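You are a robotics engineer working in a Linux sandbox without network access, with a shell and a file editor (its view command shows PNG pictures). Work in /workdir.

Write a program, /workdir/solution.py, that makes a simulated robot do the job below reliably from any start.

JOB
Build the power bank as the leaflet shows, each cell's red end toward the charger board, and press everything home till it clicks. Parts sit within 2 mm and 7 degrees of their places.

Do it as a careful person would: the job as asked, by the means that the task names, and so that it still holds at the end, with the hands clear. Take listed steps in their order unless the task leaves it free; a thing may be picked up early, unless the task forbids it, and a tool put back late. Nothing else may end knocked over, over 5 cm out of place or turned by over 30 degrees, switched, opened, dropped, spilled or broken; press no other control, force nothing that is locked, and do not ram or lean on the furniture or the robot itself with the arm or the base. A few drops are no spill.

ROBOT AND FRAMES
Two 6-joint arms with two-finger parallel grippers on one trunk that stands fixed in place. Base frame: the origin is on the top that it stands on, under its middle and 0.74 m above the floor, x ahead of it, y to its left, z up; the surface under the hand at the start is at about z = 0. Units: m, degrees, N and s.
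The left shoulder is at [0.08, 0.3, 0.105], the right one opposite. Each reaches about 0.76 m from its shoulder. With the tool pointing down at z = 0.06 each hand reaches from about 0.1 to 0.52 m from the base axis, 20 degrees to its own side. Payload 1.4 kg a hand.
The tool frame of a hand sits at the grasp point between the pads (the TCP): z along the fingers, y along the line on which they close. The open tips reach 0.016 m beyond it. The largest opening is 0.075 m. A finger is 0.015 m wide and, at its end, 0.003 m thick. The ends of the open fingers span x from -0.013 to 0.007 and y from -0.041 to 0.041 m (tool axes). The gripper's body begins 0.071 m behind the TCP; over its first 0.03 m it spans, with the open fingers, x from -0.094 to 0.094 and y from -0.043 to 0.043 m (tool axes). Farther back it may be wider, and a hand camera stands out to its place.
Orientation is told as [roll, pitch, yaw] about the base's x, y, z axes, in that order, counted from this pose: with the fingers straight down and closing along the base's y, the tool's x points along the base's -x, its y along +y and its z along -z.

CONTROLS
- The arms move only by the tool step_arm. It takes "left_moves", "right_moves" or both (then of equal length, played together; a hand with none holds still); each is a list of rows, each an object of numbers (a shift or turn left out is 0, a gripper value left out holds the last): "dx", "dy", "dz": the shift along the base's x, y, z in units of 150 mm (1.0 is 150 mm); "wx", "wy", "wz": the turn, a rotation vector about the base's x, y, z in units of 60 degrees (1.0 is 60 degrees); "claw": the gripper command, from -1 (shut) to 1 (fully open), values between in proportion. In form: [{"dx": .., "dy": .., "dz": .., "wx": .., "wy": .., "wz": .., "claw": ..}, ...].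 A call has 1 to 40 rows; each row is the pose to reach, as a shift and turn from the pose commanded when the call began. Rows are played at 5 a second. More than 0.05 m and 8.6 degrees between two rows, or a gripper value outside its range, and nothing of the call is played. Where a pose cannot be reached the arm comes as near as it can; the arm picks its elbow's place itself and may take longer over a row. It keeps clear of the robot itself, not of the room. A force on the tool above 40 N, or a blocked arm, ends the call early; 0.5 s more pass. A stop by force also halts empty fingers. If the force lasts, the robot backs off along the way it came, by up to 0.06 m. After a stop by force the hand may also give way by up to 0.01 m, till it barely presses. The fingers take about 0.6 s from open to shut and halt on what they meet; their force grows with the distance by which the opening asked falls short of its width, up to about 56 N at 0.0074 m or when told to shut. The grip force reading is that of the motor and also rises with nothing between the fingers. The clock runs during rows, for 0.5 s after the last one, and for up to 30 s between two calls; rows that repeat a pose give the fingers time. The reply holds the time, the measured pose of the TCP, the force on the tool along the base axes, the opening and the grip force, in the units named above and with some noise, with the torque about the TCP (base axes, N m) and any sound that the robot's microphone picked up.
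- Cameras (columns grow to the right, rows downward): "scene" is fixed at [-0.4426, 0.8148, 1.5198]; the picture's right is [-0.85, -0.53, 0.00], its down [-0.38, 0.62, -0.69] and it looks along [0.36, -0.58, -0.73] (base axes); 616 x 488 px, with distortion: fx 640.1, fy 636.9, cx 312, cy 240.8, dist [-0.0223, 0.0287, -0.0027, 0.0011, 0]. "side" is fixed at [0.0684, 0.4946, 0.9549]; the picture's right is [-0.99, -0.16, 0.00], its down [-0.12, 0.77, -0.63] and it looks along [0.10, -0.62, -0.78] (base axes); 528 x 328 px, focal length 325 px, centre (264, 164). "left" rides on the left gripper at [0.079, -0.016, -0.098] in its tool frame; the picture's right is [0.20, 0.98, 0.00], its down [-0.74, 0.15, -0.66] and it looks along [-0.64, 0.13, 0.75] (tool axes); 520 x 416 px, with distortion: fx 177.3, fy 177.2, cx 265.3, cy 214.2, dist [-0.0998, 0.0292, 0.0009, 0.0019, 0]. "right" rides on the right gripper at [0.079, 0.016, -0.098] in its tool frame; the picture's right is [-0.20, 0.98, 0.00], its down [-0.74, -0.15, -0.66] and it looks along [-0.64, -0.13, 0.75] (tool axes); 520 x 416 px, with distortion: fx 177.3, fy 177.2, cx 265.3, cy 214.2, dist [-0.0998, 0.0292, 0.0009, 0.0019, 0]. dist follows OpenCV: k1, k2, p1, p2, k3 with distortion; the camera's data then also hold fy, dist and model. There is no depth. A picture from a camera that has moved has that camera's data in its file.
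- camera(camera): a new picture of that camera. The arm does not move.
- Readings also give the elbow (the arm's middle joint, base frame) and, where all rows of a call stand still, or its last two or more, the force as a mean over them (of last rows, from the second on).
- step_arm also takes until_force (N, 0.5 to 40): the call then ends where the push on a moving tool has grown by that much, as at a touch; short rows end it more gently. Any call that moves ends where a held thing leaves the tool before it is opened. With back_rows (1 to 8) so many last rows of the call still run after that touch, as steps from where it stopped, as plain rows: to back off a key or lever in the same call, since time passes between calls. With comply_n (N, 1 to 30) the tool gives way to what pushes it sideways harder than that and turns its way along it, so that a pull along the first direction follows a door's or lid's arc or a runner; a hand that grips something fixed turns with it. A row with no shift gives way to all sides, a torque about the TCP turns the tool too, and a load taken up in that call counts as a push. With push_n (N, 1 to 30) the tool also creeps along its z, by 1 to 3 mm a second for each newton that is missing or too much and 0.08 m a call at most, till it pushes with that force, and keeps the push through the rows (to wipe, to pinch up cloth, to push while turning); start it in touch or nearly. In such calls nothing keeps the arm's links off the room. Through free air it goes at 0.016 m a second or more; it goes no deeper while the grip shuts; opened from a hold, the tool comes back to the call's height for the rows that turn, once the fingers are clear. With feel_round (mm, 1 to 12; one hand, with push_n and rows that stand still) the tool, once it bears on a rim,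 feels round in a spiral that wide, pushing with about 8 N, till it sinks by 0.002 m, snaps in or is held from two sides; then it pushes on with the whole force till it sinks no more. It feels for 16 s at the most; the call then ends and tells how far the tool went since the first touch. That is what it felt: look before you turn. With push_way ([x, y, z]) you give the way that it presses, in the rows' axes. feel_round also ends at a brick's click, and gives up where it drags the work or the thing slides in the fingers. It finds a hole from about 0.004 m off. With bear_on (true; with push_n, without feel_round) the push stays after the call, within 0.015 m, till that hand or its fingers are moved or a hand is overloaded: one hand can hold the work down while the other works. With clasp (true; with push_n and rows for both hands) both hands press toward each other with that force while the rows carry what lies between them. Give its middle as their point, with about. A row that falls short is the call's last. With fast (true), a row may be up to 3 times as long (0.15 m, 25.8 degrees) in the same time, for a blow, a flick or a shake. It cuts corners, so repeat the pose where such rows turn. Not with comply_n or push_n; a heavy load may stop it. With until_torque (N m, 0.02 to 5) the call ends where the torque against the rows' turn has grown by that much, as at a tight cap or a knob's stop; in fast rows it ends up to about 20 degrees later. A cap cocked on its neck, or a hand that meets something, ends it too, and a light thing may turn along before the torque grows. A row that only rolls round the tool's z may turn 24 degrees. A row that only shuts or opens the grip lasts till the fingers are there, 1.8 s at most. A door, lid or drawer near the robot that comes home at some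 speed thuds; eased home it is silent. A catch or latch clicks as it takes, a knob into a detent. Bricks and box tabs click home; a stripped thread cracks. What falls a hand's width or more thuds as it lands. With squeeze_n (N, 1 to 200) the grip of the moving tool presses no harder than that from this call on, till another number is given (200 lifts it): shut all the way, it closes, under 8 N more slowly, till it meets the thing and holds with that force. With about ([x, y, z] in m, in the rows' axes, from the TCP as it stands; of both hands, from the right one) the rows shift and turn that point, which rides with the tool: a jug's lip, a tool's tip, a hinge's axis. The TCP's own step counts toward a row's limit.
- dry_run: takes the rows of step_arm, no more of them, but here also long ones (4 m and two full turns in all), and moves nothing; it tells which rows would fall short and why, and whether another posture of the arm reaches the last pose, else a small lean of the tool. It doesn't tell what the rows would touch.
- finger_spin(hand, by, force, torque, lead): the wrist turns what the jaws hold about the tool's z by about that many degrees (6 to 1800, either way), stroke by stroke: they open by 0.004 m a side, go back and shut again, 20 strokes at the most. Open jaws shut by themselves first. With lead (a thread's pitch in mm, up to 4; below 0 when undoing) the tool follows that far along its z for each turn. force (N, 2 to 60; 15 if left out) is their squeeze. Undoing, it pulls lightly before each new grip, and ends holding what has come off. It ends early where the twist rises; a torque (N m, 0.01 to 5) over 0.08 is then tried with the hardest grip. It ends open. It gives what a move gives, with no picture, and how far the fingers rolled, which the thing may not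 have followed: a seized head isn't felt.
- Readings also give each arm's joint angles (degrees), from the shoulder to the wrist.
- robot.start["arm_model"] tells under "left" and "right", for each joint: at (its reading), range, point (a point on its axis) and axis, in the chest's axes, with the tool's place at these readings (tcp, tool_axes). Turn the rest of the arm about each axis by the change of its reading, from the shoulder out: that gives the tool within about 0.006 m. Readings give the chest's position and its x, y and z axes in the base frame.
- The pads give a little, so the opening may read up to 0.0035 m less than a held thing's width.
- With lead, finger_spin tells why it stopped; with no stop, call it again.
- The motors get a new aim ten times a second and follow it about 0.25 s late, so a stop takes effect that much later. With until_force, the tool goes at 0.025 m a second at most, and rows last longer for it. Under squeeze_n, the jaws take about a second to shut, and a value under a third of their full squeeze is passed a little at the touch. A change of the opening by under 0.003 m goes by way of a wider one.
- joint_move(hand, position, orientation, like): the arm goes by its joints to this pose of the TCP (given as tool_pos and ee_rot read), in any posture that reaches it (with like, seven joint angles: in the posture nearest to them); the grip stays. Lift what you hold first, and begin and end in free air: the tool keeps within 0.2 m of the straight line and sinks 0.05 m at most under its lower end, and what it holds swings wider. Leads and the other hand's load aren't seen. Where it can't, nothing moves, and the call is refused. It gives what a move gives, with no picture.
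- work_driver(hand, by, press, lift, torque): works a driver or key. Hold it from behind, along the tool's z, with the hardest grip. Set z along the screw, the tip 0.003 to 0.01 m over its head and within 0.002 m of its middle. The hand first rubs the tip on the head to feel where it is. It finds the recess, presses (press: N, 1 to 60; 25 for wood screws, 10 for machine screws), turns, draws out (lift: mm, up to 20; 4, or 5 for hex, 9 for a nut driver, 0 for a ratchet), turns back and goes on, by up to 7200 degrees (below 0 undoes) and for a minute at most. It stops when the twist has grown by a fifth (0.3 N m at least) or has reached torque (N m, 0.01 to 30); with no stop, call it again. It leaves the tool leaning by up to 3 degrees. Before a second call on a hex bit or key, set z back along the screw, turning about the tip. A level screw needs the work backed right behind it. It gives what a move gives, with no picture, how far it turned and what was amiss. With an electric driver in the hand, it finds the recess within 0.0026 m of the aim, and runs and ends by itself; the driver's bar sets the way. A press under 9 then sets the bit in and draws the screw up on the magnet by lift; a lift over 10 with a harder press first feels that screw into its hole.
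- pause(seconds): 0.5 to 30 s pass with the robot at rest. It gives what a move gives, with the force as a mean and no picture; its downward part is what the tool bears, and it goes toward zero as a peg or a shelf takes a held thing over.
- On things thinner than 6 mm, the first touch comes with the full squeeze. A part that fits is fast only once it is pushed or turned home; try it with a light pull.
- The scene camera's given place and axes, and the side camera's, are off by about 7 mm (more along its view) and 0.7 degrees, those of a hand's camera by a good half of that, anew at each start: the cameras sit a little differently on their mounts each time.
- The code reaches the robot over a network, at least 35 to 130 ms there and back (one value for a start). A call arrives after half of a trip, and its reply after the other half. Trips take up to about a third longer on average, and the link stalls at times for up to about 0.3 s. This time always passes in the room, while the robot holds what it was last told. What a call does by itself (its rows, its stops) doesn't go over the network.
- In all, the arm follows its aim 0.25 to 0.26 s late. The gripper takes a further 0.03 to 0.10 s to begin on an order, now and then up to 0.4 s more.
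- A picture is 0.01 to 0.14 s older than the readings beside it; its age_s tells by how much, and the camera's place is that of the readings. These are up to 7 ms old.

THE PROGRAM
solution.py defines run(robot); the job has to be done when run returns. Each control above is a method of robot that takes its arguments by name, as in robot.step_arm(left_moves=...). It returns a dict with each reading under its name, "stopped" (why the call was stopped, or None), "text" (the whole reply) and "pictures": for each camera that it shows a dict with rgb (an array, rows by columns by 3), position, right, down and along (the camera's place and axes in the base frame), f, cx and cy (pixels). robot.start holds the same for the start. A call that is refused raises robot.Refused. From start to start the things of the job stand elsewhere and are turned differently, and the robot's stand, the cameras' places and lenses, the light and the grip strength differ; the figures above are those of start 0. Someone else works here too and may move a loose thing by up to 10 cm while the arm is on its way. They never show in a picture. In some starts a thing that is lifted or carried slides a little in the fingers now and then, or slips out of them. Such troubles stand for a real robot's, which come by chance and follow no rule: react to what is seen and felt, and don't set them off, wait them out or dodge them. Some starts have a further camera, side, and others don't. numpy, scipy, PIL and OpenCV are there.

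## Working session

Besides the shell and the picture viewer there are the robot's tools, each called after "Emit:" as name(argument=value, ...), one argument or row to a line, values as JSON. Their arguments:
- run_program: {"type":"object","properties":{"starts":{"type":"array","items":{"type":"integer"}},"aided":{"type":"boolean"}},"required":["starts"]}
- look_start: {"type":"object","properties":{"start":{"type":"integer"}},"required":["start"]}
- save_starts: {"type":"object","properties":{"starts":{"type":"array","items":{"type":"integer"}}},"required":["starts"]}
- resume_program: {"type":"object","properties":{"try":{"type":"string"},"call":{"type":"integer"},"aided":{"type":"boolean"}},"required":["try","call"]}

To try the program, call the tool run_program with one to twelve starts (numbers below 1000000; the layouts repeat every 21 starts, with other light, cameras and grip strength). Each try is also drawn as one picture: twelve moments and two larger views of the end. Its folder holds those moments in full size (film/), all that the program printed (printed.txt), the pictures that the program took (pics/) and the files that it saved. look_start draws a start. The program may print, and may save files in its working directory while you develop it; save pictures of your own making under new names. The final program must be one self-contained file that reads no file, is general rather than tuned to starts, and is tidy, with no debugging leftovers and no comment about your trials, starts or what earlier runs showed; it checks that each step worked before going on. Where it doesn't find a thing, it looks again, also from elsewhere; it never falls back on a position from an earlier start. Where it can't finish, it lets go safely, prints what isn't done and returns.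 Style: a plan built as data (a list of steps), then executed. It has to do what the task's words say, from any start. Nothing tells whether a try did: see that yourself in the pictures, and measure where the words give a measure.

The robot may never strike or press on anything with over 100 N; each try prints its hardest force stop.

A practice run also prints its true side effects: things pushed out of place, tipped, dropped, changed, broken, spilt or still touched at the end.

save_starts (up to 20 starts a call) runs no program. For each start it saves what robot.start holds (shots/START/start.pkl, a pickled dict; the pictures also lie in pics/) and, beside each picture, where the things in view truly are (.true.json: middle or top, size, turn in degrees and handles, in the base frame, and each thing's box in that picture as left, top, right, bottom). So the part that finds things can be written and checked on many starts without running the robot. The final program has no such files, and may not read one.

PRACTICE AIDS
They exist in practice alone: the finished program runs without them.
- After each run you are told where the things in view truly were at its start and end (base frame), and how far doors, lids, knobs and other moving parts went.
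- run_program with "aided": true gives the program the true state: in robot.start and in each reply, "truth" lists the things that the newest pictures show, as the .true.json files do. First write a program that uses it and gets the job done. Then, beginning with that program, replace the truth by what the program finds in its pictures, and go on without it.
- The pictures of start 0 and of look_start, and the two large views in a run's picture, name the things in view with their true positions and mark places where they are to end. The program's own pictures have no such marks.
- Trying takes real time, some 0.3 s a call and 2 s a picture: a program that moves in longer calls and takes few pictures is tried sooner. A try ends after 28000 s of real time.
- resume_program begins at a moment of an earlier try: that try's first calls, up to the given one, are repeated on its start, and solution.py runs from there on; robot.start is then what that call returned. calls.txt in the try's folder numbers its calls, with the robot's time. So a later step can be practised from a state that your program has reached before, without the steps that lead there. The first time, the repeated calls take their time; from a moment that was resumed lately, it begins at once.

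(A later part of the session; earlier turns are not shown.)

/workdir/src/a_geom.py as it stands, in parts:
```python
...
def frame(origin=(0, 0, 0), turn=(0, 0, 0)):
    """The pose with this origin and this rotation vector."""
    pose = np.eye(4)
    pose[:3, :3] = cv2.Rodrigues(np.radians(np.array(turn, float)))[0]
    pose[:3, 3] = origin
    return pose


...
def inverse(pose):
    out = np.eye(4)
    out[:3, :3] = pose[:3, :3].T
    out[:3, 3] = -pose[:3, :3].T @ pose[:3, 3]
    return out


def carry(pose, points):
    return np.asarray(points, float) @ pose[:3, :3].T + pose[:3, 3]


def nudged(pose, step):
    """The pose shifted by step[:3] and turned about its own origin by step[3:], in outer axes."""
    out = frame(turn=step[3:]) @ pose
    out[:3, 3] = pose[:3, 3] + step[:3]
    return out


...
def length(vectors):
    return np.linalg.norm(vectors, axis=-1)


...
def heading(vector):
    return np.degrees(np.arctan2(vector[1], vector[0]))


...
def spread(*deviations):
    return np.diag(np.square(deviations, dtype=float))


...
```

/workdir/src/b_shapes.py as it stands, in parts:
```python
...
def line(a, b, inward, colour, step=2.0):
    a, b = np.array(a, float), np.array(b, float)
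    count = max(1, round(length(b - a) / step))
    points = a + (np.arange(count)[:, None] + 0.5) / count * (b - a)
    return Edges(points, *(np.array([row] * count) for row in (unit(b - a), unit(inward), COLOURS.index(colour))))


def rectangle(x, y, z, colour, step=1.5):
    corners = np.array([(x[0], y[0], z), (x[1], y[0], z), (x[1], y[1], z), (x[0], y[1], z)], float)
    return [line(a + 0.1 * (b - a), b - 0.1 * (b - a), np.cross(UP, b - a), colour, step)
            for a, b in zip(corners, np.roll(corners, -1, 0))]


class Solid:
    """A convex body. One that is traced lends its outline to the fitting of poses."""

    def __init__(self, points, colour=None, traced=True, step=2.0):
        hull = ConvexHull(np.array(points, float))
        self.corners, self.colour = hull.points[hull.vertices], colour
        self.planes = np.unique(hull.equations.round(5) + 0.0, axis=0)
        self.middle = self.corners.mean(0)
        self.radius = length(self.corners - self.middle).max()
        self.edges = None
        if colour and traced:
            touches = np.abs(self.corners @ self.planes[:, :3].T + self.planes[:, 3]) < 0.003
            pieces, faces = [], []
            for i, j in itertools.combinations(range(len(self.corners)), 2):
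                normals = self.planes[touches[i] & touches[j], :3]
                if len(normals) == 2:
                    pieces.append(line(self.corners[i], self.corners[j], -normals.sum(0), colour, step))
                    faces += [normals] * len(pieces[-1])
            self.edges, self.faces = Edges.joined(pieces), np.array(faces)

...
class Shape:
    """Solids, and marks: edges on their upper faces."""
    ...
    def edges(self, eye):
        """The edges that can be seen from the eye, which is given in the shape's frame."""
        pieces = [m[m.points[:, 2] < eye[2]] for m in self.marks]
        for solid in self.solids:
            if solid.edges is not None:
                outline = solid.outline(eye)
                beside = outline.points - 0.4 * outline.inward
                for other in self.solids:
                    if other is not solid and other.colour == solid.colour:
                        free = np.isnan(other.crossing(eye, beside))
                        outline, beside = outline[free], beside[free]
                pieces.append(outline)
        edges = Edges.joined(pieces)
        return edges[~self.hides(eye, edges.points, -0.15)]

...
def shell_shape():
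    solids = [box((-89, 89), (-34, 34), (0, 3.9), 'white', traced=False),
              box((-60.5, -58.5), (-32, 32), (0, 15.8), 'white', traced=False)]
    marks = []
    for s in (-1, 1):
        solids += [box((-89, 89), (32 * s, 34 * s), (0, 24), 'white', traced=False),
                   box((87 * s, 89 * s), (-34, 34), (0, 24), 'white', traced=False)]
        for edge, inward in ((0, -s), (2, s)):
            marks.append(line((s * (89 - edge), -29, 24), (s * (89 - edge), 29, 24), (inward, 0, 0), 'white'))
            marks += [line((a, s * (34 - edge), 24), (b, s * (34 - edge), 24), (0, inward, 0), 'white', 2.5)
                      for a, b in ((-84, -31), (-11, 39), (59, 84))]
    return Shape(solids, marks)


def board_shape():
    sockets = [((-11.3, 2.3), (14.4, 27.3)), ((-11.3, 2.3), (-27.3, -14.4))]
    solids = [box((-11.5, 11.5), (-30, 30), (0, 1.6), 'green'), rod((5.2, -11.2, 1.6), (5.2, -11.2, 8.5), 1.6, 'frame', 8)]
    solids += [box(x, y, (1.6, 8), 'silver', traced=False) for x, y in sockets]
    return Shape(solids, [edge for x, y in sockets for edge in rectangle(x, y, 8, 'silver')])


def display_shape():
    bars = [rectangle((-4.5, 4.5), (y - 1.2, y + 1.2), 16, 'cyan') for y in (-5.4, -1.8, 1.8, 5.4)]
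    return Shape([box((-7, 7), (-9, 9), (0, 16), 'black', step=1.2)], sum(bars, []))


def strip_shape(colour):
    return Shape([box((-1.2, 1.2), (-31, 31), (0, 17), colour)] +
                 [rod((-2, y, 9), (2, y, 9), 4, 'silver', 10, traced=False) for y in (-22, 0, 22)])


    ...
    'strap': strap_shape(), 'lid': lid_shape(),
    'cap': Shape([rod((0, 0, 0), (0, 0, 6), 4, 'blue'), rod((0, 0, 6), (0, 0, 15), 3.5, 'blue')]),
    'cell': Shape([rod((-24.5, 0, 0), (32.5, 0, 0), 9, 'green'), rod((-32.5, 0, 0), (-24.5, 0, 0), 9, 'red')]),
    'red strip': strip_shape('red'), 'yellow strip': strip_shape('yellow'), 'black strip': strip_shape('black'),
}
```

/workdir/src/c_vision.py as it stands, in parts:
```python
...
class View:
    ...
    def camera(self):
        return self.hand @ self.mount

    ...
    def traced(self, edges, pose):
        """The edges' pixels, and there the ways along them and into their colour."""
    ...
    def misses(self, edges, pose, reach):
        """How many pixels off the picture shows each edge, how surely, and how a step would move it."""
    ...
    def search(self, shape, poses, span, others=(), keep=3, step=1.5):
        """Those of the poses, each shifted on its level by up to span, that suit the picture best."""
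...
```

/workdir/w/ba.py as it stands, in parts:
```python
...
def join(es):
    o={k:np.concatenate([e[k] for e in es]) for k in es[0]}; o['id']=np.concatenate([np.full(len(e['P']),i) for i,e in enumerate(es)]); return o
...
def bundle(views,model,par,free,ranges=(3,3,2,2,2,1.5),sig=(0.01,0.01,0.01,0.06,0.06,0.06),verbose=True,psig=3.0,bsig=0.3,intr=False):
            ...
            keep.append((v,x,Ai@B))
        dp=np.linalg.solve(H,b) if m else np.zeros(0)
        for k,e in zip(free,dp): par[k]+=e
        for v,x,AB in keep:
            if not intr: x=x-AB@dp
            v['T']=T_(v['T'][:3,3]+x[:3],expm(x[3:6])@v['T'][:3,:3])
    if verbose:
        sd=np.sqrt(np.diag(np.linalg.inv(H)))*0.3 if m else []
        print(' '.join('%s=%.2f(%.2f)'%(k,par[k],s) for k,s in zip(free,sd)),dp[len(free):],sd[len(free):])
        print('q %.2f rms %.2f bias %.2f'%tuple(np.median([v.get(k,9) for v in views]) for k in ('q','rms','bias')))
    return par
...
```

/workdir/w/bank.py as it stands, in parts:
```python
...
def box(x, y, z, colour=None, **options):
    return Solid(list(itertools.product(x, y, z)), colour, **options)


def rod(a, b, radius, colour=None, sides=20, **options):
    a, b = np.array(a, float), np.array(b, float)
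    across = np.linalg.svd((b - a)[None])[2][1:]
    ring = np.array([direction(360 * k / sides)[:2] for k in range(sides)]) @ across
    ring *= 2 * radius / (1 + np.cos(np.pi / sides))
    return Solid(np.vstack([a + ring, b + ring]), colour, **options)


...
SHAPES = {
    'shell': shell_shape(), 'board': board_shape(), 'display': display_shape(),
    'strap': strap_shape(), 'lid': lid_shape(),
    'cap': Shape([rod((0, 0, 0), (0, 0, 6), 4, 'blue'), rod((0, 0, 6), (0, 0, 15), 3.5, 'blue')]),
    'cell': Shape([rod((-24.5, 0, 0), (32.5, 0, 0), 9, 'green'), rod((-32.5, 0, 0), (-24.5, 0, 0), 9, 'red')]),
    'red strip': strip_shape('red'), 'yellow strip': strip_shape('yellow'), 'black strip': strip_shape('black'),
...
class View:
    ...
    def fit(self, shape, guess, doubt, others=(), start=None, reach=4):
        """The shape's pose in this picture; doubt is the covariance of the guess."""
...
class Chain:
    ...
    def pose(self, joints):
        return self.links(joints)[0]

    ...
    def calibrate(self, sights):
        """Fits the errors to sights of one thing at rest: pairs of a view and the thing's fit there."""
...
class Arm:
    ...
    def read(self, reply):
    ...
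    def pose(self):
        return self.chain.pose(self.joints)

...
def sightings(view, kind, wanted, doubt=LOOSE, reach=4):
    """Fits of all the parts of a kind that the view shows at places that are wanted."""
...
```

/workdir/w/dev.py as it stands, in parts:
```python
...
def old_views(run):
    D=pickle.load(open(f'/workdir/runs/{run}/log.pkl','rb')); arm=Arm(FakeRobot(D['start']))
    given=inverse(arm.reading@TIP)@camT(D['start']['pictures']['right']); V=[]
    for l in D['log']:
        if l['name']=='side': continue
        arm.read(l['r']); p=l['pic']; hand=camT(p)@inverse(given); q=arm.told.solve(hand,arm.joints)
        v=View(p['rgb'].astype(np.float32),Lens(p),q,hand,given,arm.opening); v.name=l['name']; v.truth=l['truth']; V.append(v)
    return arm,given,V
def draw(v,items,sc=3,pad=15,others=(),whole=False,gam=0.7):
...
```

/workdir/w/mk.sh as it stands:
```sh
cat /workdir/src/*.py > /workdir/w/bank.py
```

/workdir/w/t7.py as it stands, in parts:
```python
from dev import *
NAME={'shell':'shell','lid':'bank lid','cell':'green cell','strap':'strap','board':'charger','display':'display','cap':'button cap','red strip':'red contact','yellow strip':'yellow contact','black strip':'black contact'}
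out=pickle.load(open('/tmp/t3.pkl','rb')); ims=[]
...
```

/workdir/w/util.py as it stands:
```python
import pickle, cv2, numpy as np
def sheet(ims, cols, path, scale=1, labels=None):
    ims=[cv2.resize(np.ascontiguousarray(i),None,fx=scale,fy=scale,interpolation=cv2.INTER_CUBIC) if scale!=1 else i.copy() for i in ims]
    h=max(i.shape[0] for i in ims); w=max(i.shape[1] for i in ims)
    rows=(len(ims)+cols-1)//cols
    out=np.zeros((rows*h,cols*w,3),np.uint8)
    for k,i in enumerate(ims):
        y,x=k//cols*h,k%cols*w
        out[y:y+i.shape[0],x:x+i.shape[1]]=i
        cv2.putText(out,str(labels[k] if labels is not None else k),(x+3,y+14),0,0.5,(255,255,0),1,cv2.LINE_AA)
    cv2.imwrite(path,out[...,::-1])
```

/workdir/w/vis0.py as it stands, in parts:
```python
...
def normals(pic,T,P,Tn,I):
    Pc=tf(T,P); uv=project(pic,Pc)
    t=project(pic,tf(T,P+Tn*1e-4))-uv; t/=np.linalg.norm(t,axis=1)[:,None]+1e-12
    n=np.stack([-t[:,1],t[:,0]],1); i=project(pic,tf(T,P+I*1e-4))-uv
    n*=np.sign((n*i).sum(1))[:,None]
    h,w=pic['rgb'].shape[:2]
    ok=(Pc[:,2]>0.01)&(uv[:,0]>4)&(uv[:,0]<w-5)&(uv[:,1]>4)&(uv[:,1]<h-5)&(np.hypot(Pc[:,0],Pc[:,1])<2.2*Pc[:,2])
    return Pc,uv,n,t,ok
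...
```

```bash
cd /workdir && cat w/t6.py w/o1.py && cat > w/t8.py <<'EOF'
from dev import *
out=pickle.load(open('/tmp/t3.pkl','rb'))
V=out['006_start12'][1]; ch=old_views('006_start12')[0].chain
vs=[v for v in V[6:37] if getattr(v,'shell',0) and v.shell.support>.85 and v.shell.tell>15]; print(ch.calibrate([(v,v.shell) for v in vs]))
for k,v in enumerate(V):
    v.hand=ch.pose(v.joints)
print([(k,v.name) for k,v in enumerate(V)][36:])
pickle.dump(V,open('/tmp/v12.pkl','wb'))
ims=[(255*(np.clip(v.rgb[:340],0,255)/255)**0.8).astype(np.uint8) for v in V[53:84:3]]
sheet(ims,4,'w/a.png',labels=list(range(53,84,3)))
EOF
cd w && python t8.py && cd .. ; ls -la w/a.png w/w 2>/dev/null
```

```text
from dev import *
out=pickle.load(open('/tmp/t3.pkl','rb'))
run='007_start7'; V=out[run][1]; ch=old_views(run)[0].chain
vs=[v for v in V[6:37] if getattr(v,'shell',0) and v.shell.support>.85 and v.shell.tell>15]; ch.calibrate([(v,v.shell) for v in vs])
v=V[10]; v.hand=ch.pose(v.joints); b=v.on_level(np.array([[420.,228]]),0)[0]; print(b)
r=v.lens.rays(np.array([518.,405]))@v.camera[:3,:3].T; e=v.camera[:3,3]; t=e+r*(b[1]-e[1])/r[1]; print(t,np.degrees(np.arctan2(t[0]-b[0],t[2])))
s=pickle.load(open('shots/0/start.pkl','rb')); p=s['pictures']['scene']; v=View(p['rgb'],Lens(p),0,camT(p),np.eye(4),0)
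for bb,tt in (((211,275),(180,175)),):
    b=v.on_level(np.array([bb],float),0)[0]; r=v.lens.rays(np.array(tt,float))@v.camera[:3,:3].T; e=v.camera[:3,3]; t=e+r*(b[1]-e[1])/r[1]; print(b,t,np.degrees(np.arctan2(t[0]-b[0],t[2])))
import sys; sys.path.insert(0,'/workdir/w')
from util import *
from vis0 import *
def crops(run,idx,name,h,sc,gam=0.7):
    D=pickle.load(open(f'runs/{run}/log.pkl','rb')); L=D['log']; ims=[]
    for k in idx:
        l=L[k]; ts=[t for t in l['truth'] if name in t['name']]
        if not ts: continue
        t=min(ts,key=lambda t:np.linalg.norm(np.array(t['centre'])-l['r']['right_tool_pos'])); u,v=project(l['pic'],tf(inv(camT(l['pic'])),t['centre'])).astype(int)
        if not (0<u<520 and 0<v<416): continue
        im=cv2.copyMakeBorder(l['pic']['rgb'],200,200,200,200,0)[v+200-h[1]:v+200+h[1],u+200-h[0]:u+200+h[0]]
        ims.append(cv2.resize((255*(im/255.)**gam).astype(np.uint8),None,fx=sc,fy=sc,interpolation=cv2.INTER_CUBIC))
    return ims
if __name__=='__main__':
    sheet(crops('005_start4',range(31,41),'charger',(65,55),3)+crops('006_start12',range(71,77),'red contact',(65,55),3),4,'w/a.png')
(array([[   0.16,    0.99,    0.  ,  289.29],
       [  -0.99,    0.16,    0.  , -244.02],
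       [   0.  ,    0.  ,    1.  ,    0.  ],
       [   0.  ,    0.  ,    0.  ,    1.  ]]), array([1.21, 2.84, 1.86, 2.49, 0.98, 1.89, 1.97, 2.  , 0.86, 1.94, 1.66, 1.37, 2.3 , 2.82, 1.36, 1.42, 1.26, 1.46, 1.58, 1.91, 1.65, 1.74]))
[(36, 'white bank shell'), (37, 'white bank shell'), (38, 'white bank shell'), (39, 'white bank shell'), (40, 'white bank shell'), (41, 'white bank shell'), (42, 'white bank shell'), (43, 'white bank shell'), (44, 'white bank shell'), (45, 'white bank shell'), (46, 'white bank shell'), (47, 'white bank shell'), (48, 'white bank shell'), (49, 'white bank shell'), (50, 'white bank shell'), (51, 'white bank shell'), (52, 'white bank shell'), (53, 'white bank shell'), (54, 'white bank shell'), (55, 'white bank shell'), (56, 'white bank shell'), (57, 'white bank shell'), (58, 'white bank shell'), (59, 'level display'), (60, 'level display'), (61, 'level display'), (62, 'level display'), (63, 'level display'), (64, 'level display'), (65, 'blue button cap'), (66, 'blue button cap'), (67, 'blue button cap'), (68, 'blue button cap'), (69, 'blue button cap'), (70, 'blue button cap'), (71, 'red contact strip'), (72, 'red contact strip'), (73, 'yellow contact strip'), (74, 'yellow contact strip'), (75, 'black contact strip'), (76, 'black contact strip'), (77, 'blue bank lid'), (78, 'blue bank lid'), (79, 'blue bank lid'), (80, 'blue bank lid'), (81, 'blue bank lid'), (82, 'orange cell strap'), (83, 'orange cell strap')]
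-rw-r--r-- 1 agent agent 2270116 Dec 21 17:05 w/a.png
```

```bash
cd /workdir && cat > w/t9.py <<'EOF'
from dev import *
V=pickle.load(open('/tmp/v12.pkl','rb'))
NAME={'shell':'shell','lid':'bank lid','cell':'green cell','strap':'strap','board':'charger','display':'display','cap':'button cap','red strip':'red contact','yellow strip':'yellow contact','black strip':'black contact'}
def raw(v,shape,pose,size,pad=12):
    e=v.edges(shape,pose)[0]; q=v.traced(e,pose)[0]
    im=(255*(np.clip(v.rgb,0,255)/255)**.7).astype(np.uint8)
    x0,y0=np.maximum(q.min(0)-pad,0).astype(int); x1,y1=(q.max(0)+pad).astype(int)
    sc=size/max(min(x1,520)-x0,min(y1,416)-y0)
    return cv2.resize(im[y0:y1,x0:x1],None,fx=sc,fy=sc,interpolation=cv2.INTER_CUBIC)
def show(kind,idx,size=300):
    a=[];b=[]
    for k in idx:
        v=V[k]; fs=sightings(v,kind,lambda p:length(p[:2]-v.hand[:2,3])<120)
        if not fs: print(k,kind,'none'); continue
        f=min(fs,key=lambda f:length(f.pose[:3,3]-v.hand[:3,3])); print(k,kind,f.pose[:3,3],round(heading(f.pose[:3,0]),1),round(f.support,2),round(f.seen,2))
        a.append(raw(v,SHAPES[kind],f.pose,size)); b.append(draw(v,[(SHAPES[kind],f.pose)],-size,12))
    return a,b
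if __name__=='__main__':
    a,b=show('display',range(59,64)); c,d=show('cap',range(65,70))
    sheet(a+b+c+d,5,'/workdir/w/a.png')
EOF
python w/t9.py
```

```text
59 display [ 379.78 -140.78    0.19] 15.0 1.0 0.74
60 display [ 379.4  -143.47    0.07] -165.5 1.0 0.7
61 display [ 377.98 -142.09    0.12] -166.2 0.96 1.0
62 display [ 379.97 -143.6     0.07] -166.1 0.81 0.8
63 display [ 380.25 -141.46    0.06] -165.4 0.86 0.84
65 cap [334.36 -79.59   9.11] 143.6 0.78 1.0
66 cap [334.65 -82.24   8.18] 4.4 0.78 1.0
67 cap [336.14 -81.35   4.78] 3.0 0.92 1.0
68 cap [335.02 -83.45   7.39] 41.3 0.89 1.0
69 cap [335.59 -82.53   7.83] 75.9 0.73 1.0
```

View /workdir/w/a.png

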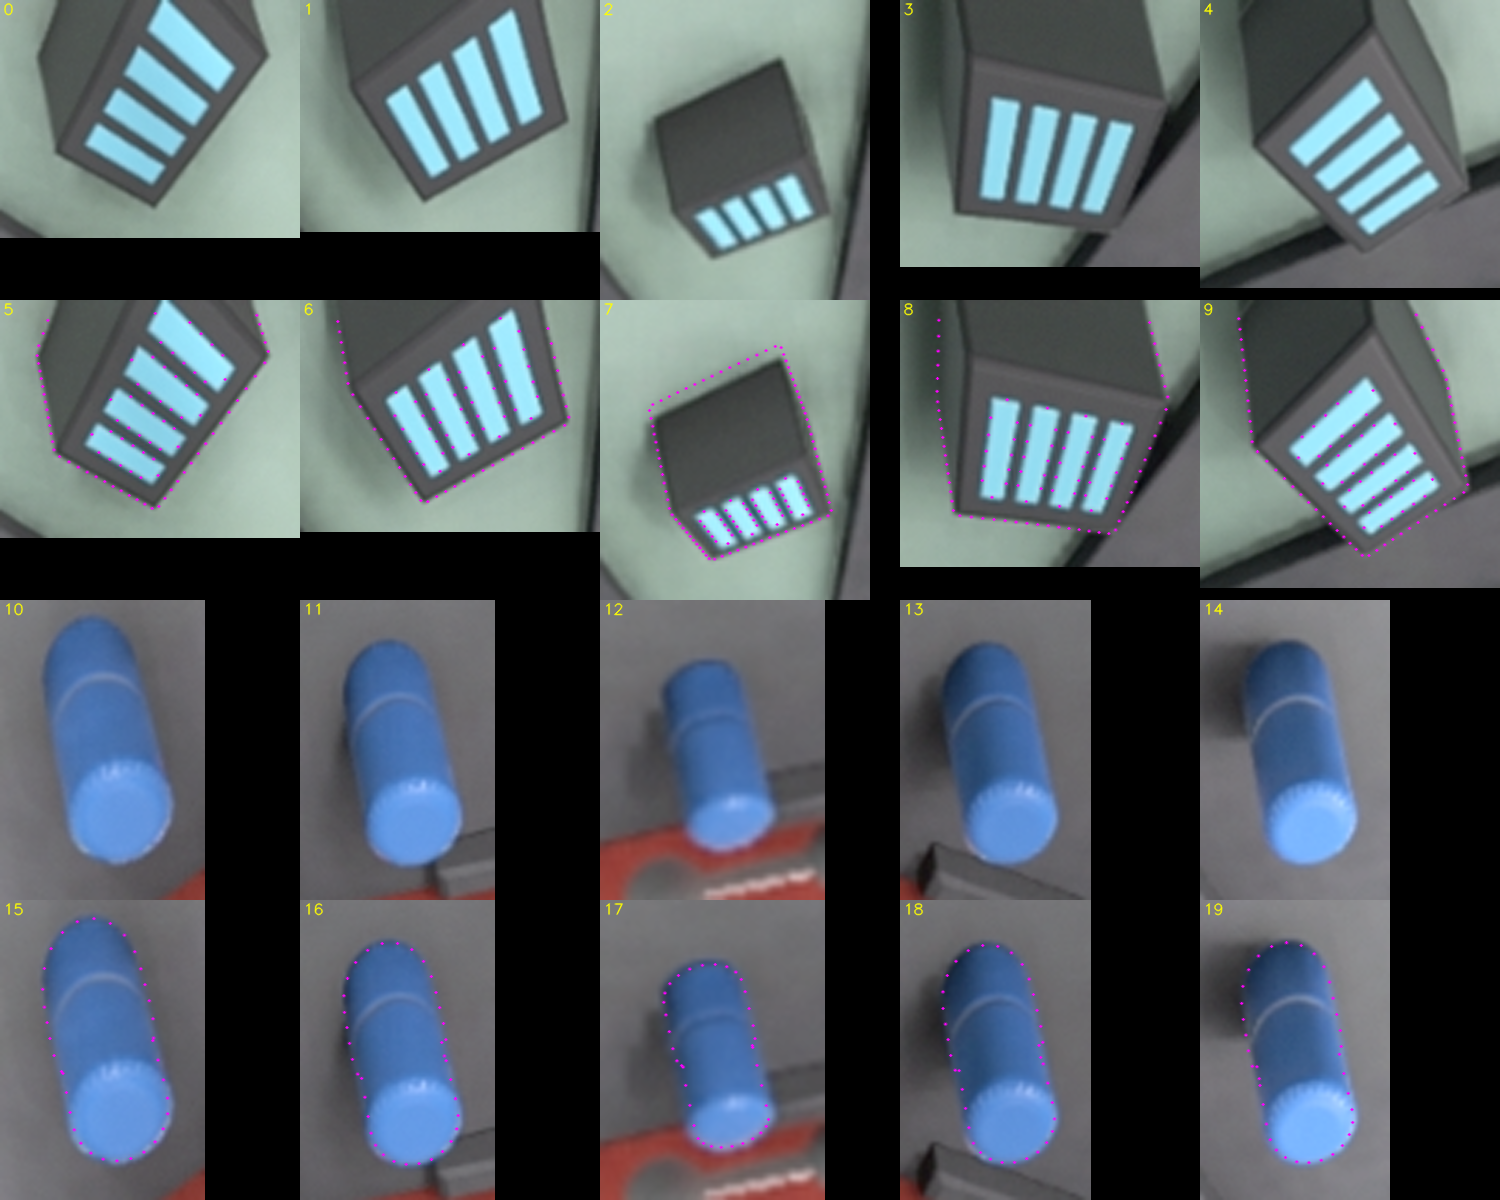

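```bash
cd /workdir && cat > w/shapefit.py <<'EOF'
from dev import *
from scipy.spatial import cKDTree
def shapefit(make,theta,sig,views,pose,free=(1,1,1,0,0,1),nud=(.8,.8,.8),iters=6,reaches=(3,3,2,2,2,2,2,2),starts=None):
    names=list(theta); th=np.array([theta[n] for n in names],float); th0=th.copy(); sg=np.array([sig.get(n,1.0) for n in names])
    N=np.zeros((len(views),3)); bias=0
    if starts is not None: N=np.array([s[:3,3]-pose[:3,3] for s in starts])
    for it in range(iters):
        S=make(**dict(zip(names,th))); rows=[];rhs=[];n=len(th); M=n+6+3*len(views)+1
        Sp=[make(**dict(zip(names,th+.05*np.eye(n)[k]))) for k in range(n)]; allm=[]
        for i,v in enumerate(views):
            P=frame(N[i])@pose; e,_=v.edges(S,P)
            if len(e)<8: continue
            miss,sure,sl=v.misses(e,P,reaches[it]); px,al,ac=v.traced(e,P); J=np.zeros((len(e),M))
            for k in range(n):
                e2=Sp[k].edges(carry(inverse(P),v.camera[:3,3])); p2,_,a2=v.traced(e2,P)
                d,ix=cKDTree(np.c_[e2.points,a2*3,e2.colours*9]).query(np.c_[e.points,ac*3,e.colours*9])
                J[:,k]=np.where(np.abs(((p2[ix]-px)*ac).sum(1))<.4,((p2[ix]-px)*ac).sum(1)/.05,0)
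            J[:,n:n+6]=sl; J[:,n+6+3*i:n+9+3*i]=sl[:,:3]; J[:,-1]=1
            w=np.sqrt(sure/(1+((miss-bias)/(.3*reaches[it]))**2)**2)/.3*min(1,np.sqrt(60/len(e)))
            rows.append(J*w[:,None]); rhs.append(miss*w); allm.append((miss-bias)[sure>.3])
        pr=np.r_[1/sg,[.01 if f else 100 for f in free],np.tile(1/np.array(nud),len(views)),1/.15]
        cur=np.r_[th-th0,np.zeros(6),N.ravel(),0]
        A=np.vstack(rows+[np.diag(pr)]); b=np.r_[np.concatenate(rhs),-pr*cur]
        x=np.linalg.lstsq(A,b,rcond=None)[0]; C=np.sqrt(np.diag(np.linalg.inv(A.T@A)))
        th=th+x[:n]; pose=nudged(pose,x[n:n+6]); N+=x[n+6:-1].reshape(-1,3); bias=x[-1]
    m=np.concatenate(allm)
    print('  '.join('%s=%.2f(%.2f)'%t for t in zip(names,th,C)),'| bias %.2f'%bias,'med %.2f'%np.median(np.abs(m)),'in %.2f'%(np.abs(m)<.8).mean(),'pose',pose[:3,3],'nud',np.abs(N).max(0))
    return make(**dict(zip(names,th))),[frame(k)@pose for k in N]
EOF
cat > w/t10.py <<'EOF'
from shapefit import *
from t9 import V,raw
def disp(a,b,h0,bx,bw,bp,x0,y0):
    bars=[rectangle((x0-bx,x0+bx),(y0+k*bp-bw,y0+k*bp+bw),16,'cyan') for k in (-1.5,-.5,.5,1.5)]
    return Shape([box((-a,a),(-b,b),(h0,16),'black',step=1.2)],sum(bars,[]))
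vs=V[59:65]; st=[]
P=frame((379.5,-142.2,0),(0,0,14.5))
st=[v.fit(SHAPES['display'],P,spread(3,3,.1,.1,.1,.1),start=v.search(SHAPES['display'],[P],5)[0]).pose for v in vs]
S,Ps=shapefit(disp,dict(a=7,b=9,h0=0,bx=4.5,bw=1.2,bp=3.6,x0=0,y0=0),dict(a=.1,b=.1),vs,P,starts=st,iters=8)
a=[draw(v,[(S,p)],-300,12) for v,p in zip(vs,Ps)][:5]
def cap(r0,r1,h1,h): return Shape([rod((0,0,0),(0,0,h1),r0,'blue'),rod((0,0,h1),(0,0,h),r1,'blue')])
vs=V[65:71]; P=frame((335,-82,5))
st=[v.fit(SHAPES['cap'],P,spread(3,3,.1,.1,.1,.1),start=v.search(SHAPES['cap'],[P],5)[0]).pose for v in vs]
S,Ps=shapefit(cap,dict(r0=4,r1=3.5,h1=6,h=15),dict(h1=.3),vs,P,free=(1,1,1,0,0,0),starts=st,iters=8)
a+=[draw(v,[(S,p)],-300,12) for v,p in zip(vs,Ps)][:5]
sheet(a,5,'/workdir/w/a.png')
print([ (t['name'],t['centre'],t['size'],t['foot_top_z']) for t in V[66].truth+V[61].truth if 'cap' in t['name'] or 'disp' in t['name']])
EOF
python w/t10.py
```

```text
a=7.00(0.05)  b=9.09(0.06)  h0=-1.06(0.17)  bx=4.59(0.04)  bw=1.16(0.02)  bp=3.67(0.03)  x0=0.03(0.03)  y0=0.02(0.02) | bias -0.06 med 0.09 in 0.96 pose [ 380.49 -142.22   -0.67] nud [1.07 1.28 0.52]Traceback (most recent call last):
  File "/workdir/w/t10.py", line 13, in <module>
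    st=[v.fit(SHAPES['cap'],P,spread(3,3,.1,.1,.1,.1),start=v.search(SHAPES['cap'],[P],5)[0]).pose for v in vs]
                                                            ~~~~~~~~~~~~~~~~~~~~~~~~~~~~~^^^
IndexError: list index out of range
```

```bash
cd /workdir && sed -i 's/vs=V\[65:71\]/vs=V[65:70]/; s/for v,p in zip(vs,Ps)\]\[:5\]$/for v,p in zip(vs,Ps)]/; s/sheet(a,5/sheet(a,6/' w/t10.py && python w/t10.py
```

```text
a=7.00(0.05)  b=9.09(0.06)  h0=-1.06(0.17)  bx=4.59(0.04)  bw=1.16(0.02)  bp=3.67(0.03)  x0=0.03(0.03)  y0=0.02(0.02) | bias -0.06 med 0.09 in 0.96 pose [ 380.49 -142.22   -0.67] nud [1.07 1.28 0.52]
r0=4.00(0.07)  r1=3.98(0.07)  h1=6.14(0.20)  h=14.94(0.18) | bias 0.05 med 0.13 in 0.98 pose [336.1  -81.5    4.86] nud [0.36 1.09 0.49]
[('level display', [0.38, -0.15, 0.008], [0.014, 0.018, 0.016], [0.0, 0.016]), ('blue button cap', [0.337, -0.088, 0.013], [0.008, 0.008, 0.015], [0.005, 0.02]), ('level display', [0.38, -0.15, 0.008], [0.014, 0.018, 0.016], [0.0, 0.016]), ('blue button cap', [0.337, -0.088, 0.013], [0.008, 0.008, 0.015], [0.005, 0.02])]
```

View /workdir/w/a.png

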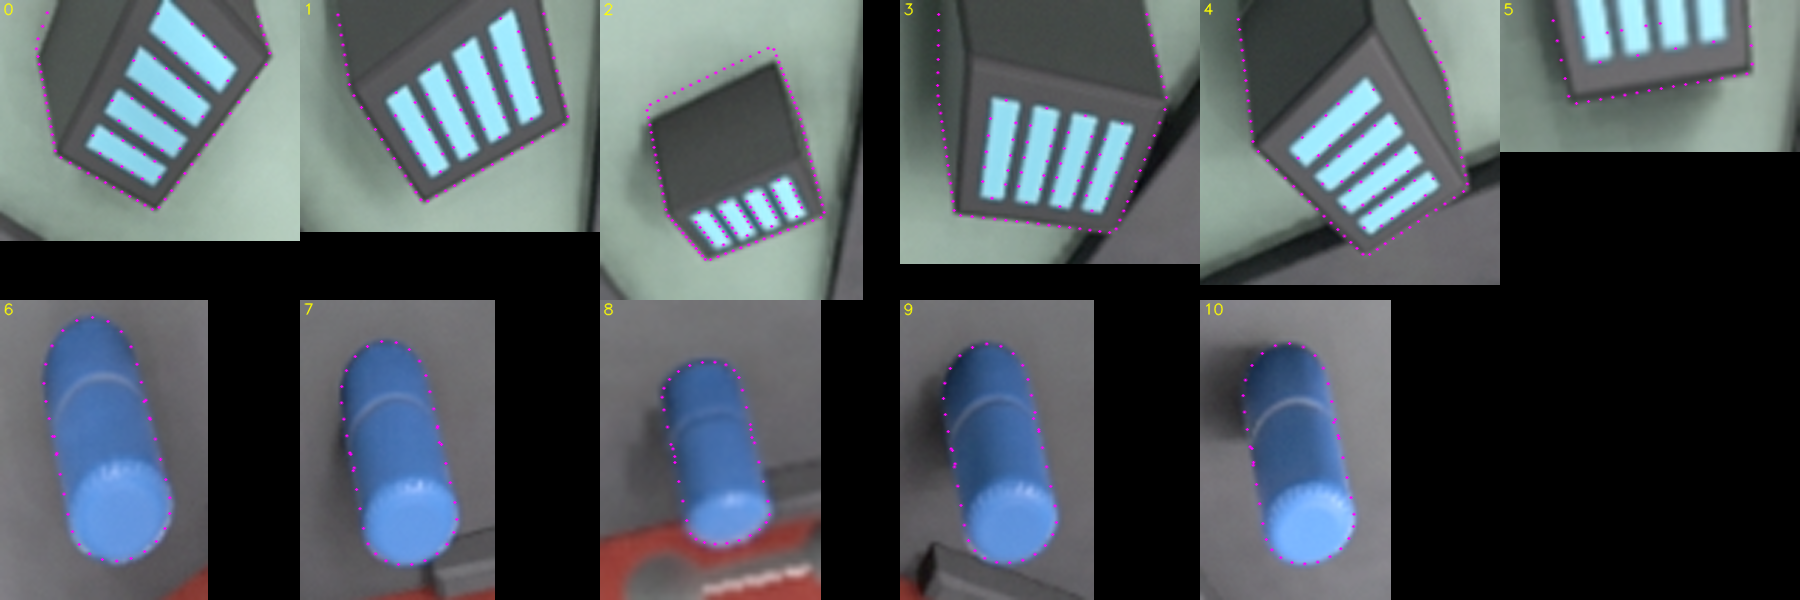

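```bash
cd /workdir && cat > w/t10.py <<'EOF'
from shapefit import *
from t9 import V,raw,show
def disp(a,b,h0,bx,bw,bp):
    bars=[rectangle((-bx,bx),(k*bp-bw,k*bp+bw),16,'cyan') for k in (-1.5,-.5,.5,1.5)]
    return Shape([box((-a,a),(-b,b),(h0,16),'black',step=1.2)],sum(bars,[]))
vs=V[59:64]; st=[]
P=frame((379.5,-142.2,0),(0,0,14.5))
st=[v.fit(SHAPES['display'],P,spread(3,3,.1,.1,.1,.1),start=v.search(SHAPES['display'],[P],5)[0]).pose for v in vs]
S,Ps=shapefit(disp,dict(a=7,b=9,h0=2,bx=4.5,bw=1.2,bp=3.6),dict(a=.1,b=.1),vs,P,starts=st,iters=8)
a=[draw(v,[(S,p)],-400,12) for v,p in zip(vs,Ps)][:4]
x,y=show('red strip',(71,72),400); x2,y2=show('yellow strip',(73,74),400)
x3,y3=show('black strip',(75,76),400); x4,y4=show('strap',(82,83),400)
sheet(a+x+x2+y+y2+x3+x4+y3+y4,4,'/workdir/w/a.png')
EOF
python w/t10.py
```

```text
a=6.96(0.05)  b=9.06(0.07)  h0=1.03(0.14)  bx=4.58(0.04)  bw=1.16(0.02)  bp=3.65(0.03) | bias -0.04 med 0.09 in 0.97 pose [ 380.13 -142.19   -0.46] nud [0.18 1.35 0.58]
71 red strip [358.21 -67.86   5.98] 178.3 0.82 1.0
72 red strip [361.36 -67.99   3.08] -179.9 0.91 0.86
73 yellow strip [405.28 -71.34   5.66] 177.9 0.82 1.0
74 yellow strip [406.42 -72.21   4.92] 179.9 0.89 0.8
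75 black strip [451.17 -73.44   5.23] 177.9 0.81 1.0
76 black strip [454.23 -63.93  -2.62] 177.5 0.88 0.9
82 strap [ 305.08 -564.98    9.74] 92.2 0.95 1.0
83 strap [ 305.51 -564.97    9.09] 93.5 0.92 1.0
```

View /workdir/w/a.png

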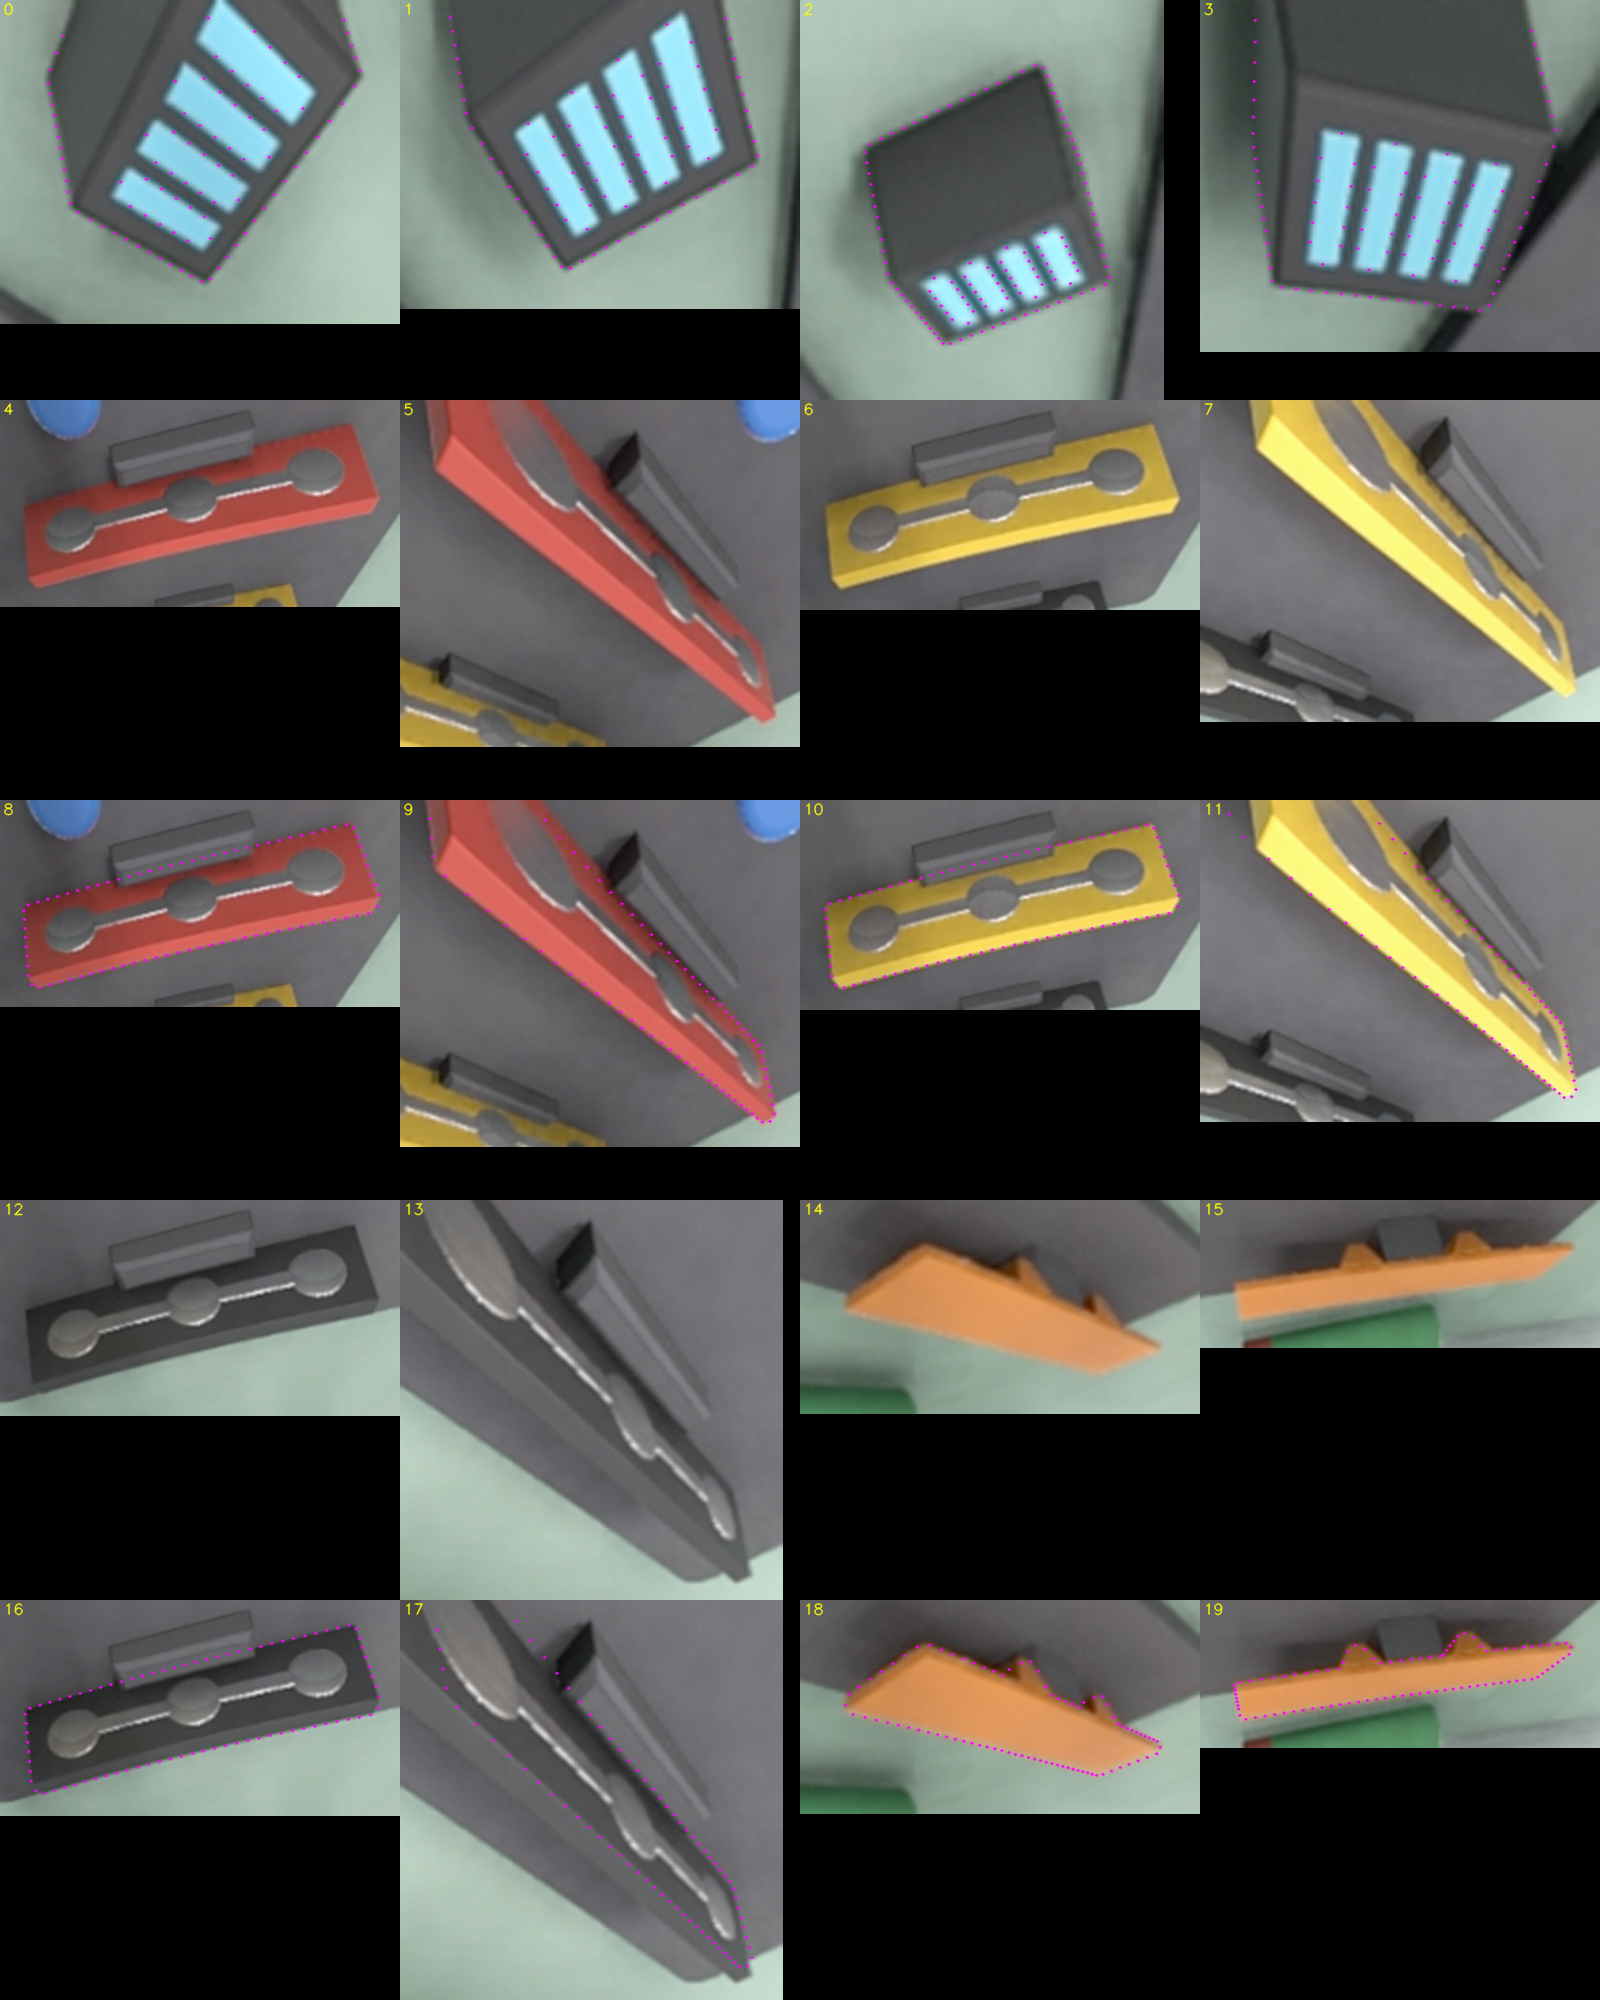

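```bash
cd /workdir && python - <<'EOF'
import re
p='src/b_shapes.py'; s=open(p).read()
s=s.replace('''    """A convex body. One that is traced lends its outline to the fitting of poses."""

    def __init__(self, points, colour=None, traced=True, step=2.0):''','''    """A convex body. Its outline serves to fit poses if it has a colour, or one to stand out against."""

    def __init__(self, points, colour=None, against=None, step=2.0):''')
s=s.replace("        if colour and traced:\n","        if colour or against:\n")
s=s.replace("pieces.append(line(self.corners[i], self.corners[j], -normals.sum(0), colour, step))",
"inward = normals.sum(0) * (1 if against else -1)\n                    pieces.append(line(self.corners[i], self.corners[j], inward, colour or against, step))")
s=s.replace("if other is not solid and other.colour == solid.colour:","if other is not solid and solid.colour and other.colour == solid.colour:")
s=s.replace(", 'white', traced=False)",")").replace(", 'silver', traced=False)",")")
s=s.replace('''[rod((-2, y, 9), (2, y, 9), 4, 'silver', 10, traced=False) for y in (-22, 0, 22)])''','''[rod((1.2 * s, y, 9), (2 * s, y, 9), 4, sides=12, against=colour) for y in (-22, 0, 22) for s in (-1, 1)])''')
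s=s.replace('''    bars = [rectangle((-4.5, 4.5), (y - 1.2, y + 1.2), 16, 'cyan') for y in (-5.4, -1.8, 1.8, 5.4)]
    return Shape([box((-7, 7), (-9, 9), (0, 16), 'black', step=1.2)], sum(bars, []))''','''    bars = [rectangle((-4.55, 4.55), (y - 1.15, y + 1.15), 15.2, 'cyan') for y in (-5.45, -1.82, 1.82, 5.45)]
    return Shape([box((-7, 7), (-9, 9), (0, 15.2), 'black', step=1.2)], sum(bars, []))''')
s=s.replace("Shape([rod((0, 0, 0), (0, 0, 6), 4, 'blue'), rod((0, 0, 6), (0, 0, 15), 3.5, 'blue')])","Shape([rod((0, 0, 0), (0, 0, 15), 4, 'blue')])")
open(p,'w').write(s)
EOF
sh w/mk.sh; cat > w/t10.py <<'EOF'
from shapefit import *
from t9 import V,raw,show
a=[]
def starts(kind,vs,P): return [v.fit(SHAPES[kind],P,spread(3,3,.1,.1,.1,.1),start=v.search(SHAPES[kind],[P],5)[0]).pose for v in vs]
for col,vs,P in (('red',V[71:73],(359,-68,5)),('yellow',V[71:75],(405,-71,5)),('black',V[73:77],(451,-73,5))):
    def strip(t,l,h,r,z,d,p): return Shape([box((-t,t),(-l,l),(0,h),col)]+[rod((t*s,y,z),((t+d)*s,y,z),r,sides=12,against=col) for y in (-p,0,p) for s in (-1,1)])
    P=frame(P,(0,0,178))
    S,Ps=shapefit(strip,dict(t=1.4,l=31,h=17,r=4.5,z=9,d=.7,p=22),dict(l=.2,h=.3),vs,P,starts=starts(col+' strip',vs,P),iters=8)
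    a+=[draw(v,[(S,p)],-400,12) for v,p in zip(vs,Ps)][-2:]
def strap(t,l,h0,h,w0,w1,p,x): return Shape([box((-t,t),(-l,l),(h0,h),'orange')]+[Solid([(u,y+w*s,z) for u in (-x,x) for s in (-1,1) for w,z in ((w0,0),(w1,h0))],'orange') for y in (-p,p)])
vs=V[82:84]; P=frame((305.3,-565,10),(0,0,92.5))
S,Ps=shapefit(strap,dict(t=7,l=34,h0=4,h=6,w0=1,w1=3.5,p=11,x=7),dict(l=.2,t=.2,h=.3),vs,P,starts=starts('strap',vs,P),iters=8)
a+=[draw(v,[(S,p)],-400,12) for v,p in zip(vs,Ps)]
x,y=show('lid',range(77,81),400)
sheet(a+x+y,4,'/workdir/w/a.png')
EOF
python w/t10.py
```

```text
t=1.43(0.05)  l=31.16(0.18)  h=16.52(0.14)  r=5.07(0.06)  z=8.55(0.09)  d=0.30(0.10)  p=22.18(0.14) | bias -0.21 med 0.15 in 0.94 pose [359.84 -67.97   4.92] nud [0.98 0.15 0.68]
t=1.52(0.04)  l=31.19(0.17)  h=16.51(0.12)  r=5.19(0.05)  z=8.52(0.07)  d=0.15(0.07)  p=22.24(0.13) | bias -0.16 med 0.15 in 0.94 pose [406.48 -70.44   4.8 ] nud [0.86 1.14 0.48]
t=1.55(0.04)  l=31.04(0.17)  h=16.47(0.12)  r=5.01(0.05)  z=8.82(0.07)  d=0.36(0.06)  p=22.12(0.13) | bias 0.08 med 0.14 in 0.89 pose [452.22 -73.01   4.84] nud [0.77 0.67 0.14]
t=6.97(0.08)  l=34.04(0.19)  h0=4.38(0.11)  h=5.92(0.14)  w0=1.55(0.14)  w1=4.67(0.22)  p=11.00(0.10)  x=6.69(0.13) | bias 0.09 med 0.11 in 0.99 pose [ 305.47 -564.83    9.32] nud [0.05 0.44 0.05]
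77 lid [ 399.73 -275.45   16.05] -85.3 0.8 0.97
78 lid [ 400.52 -273.99   15.89] -85.4 0.8 0.94
79 lid none
80 lid none
```

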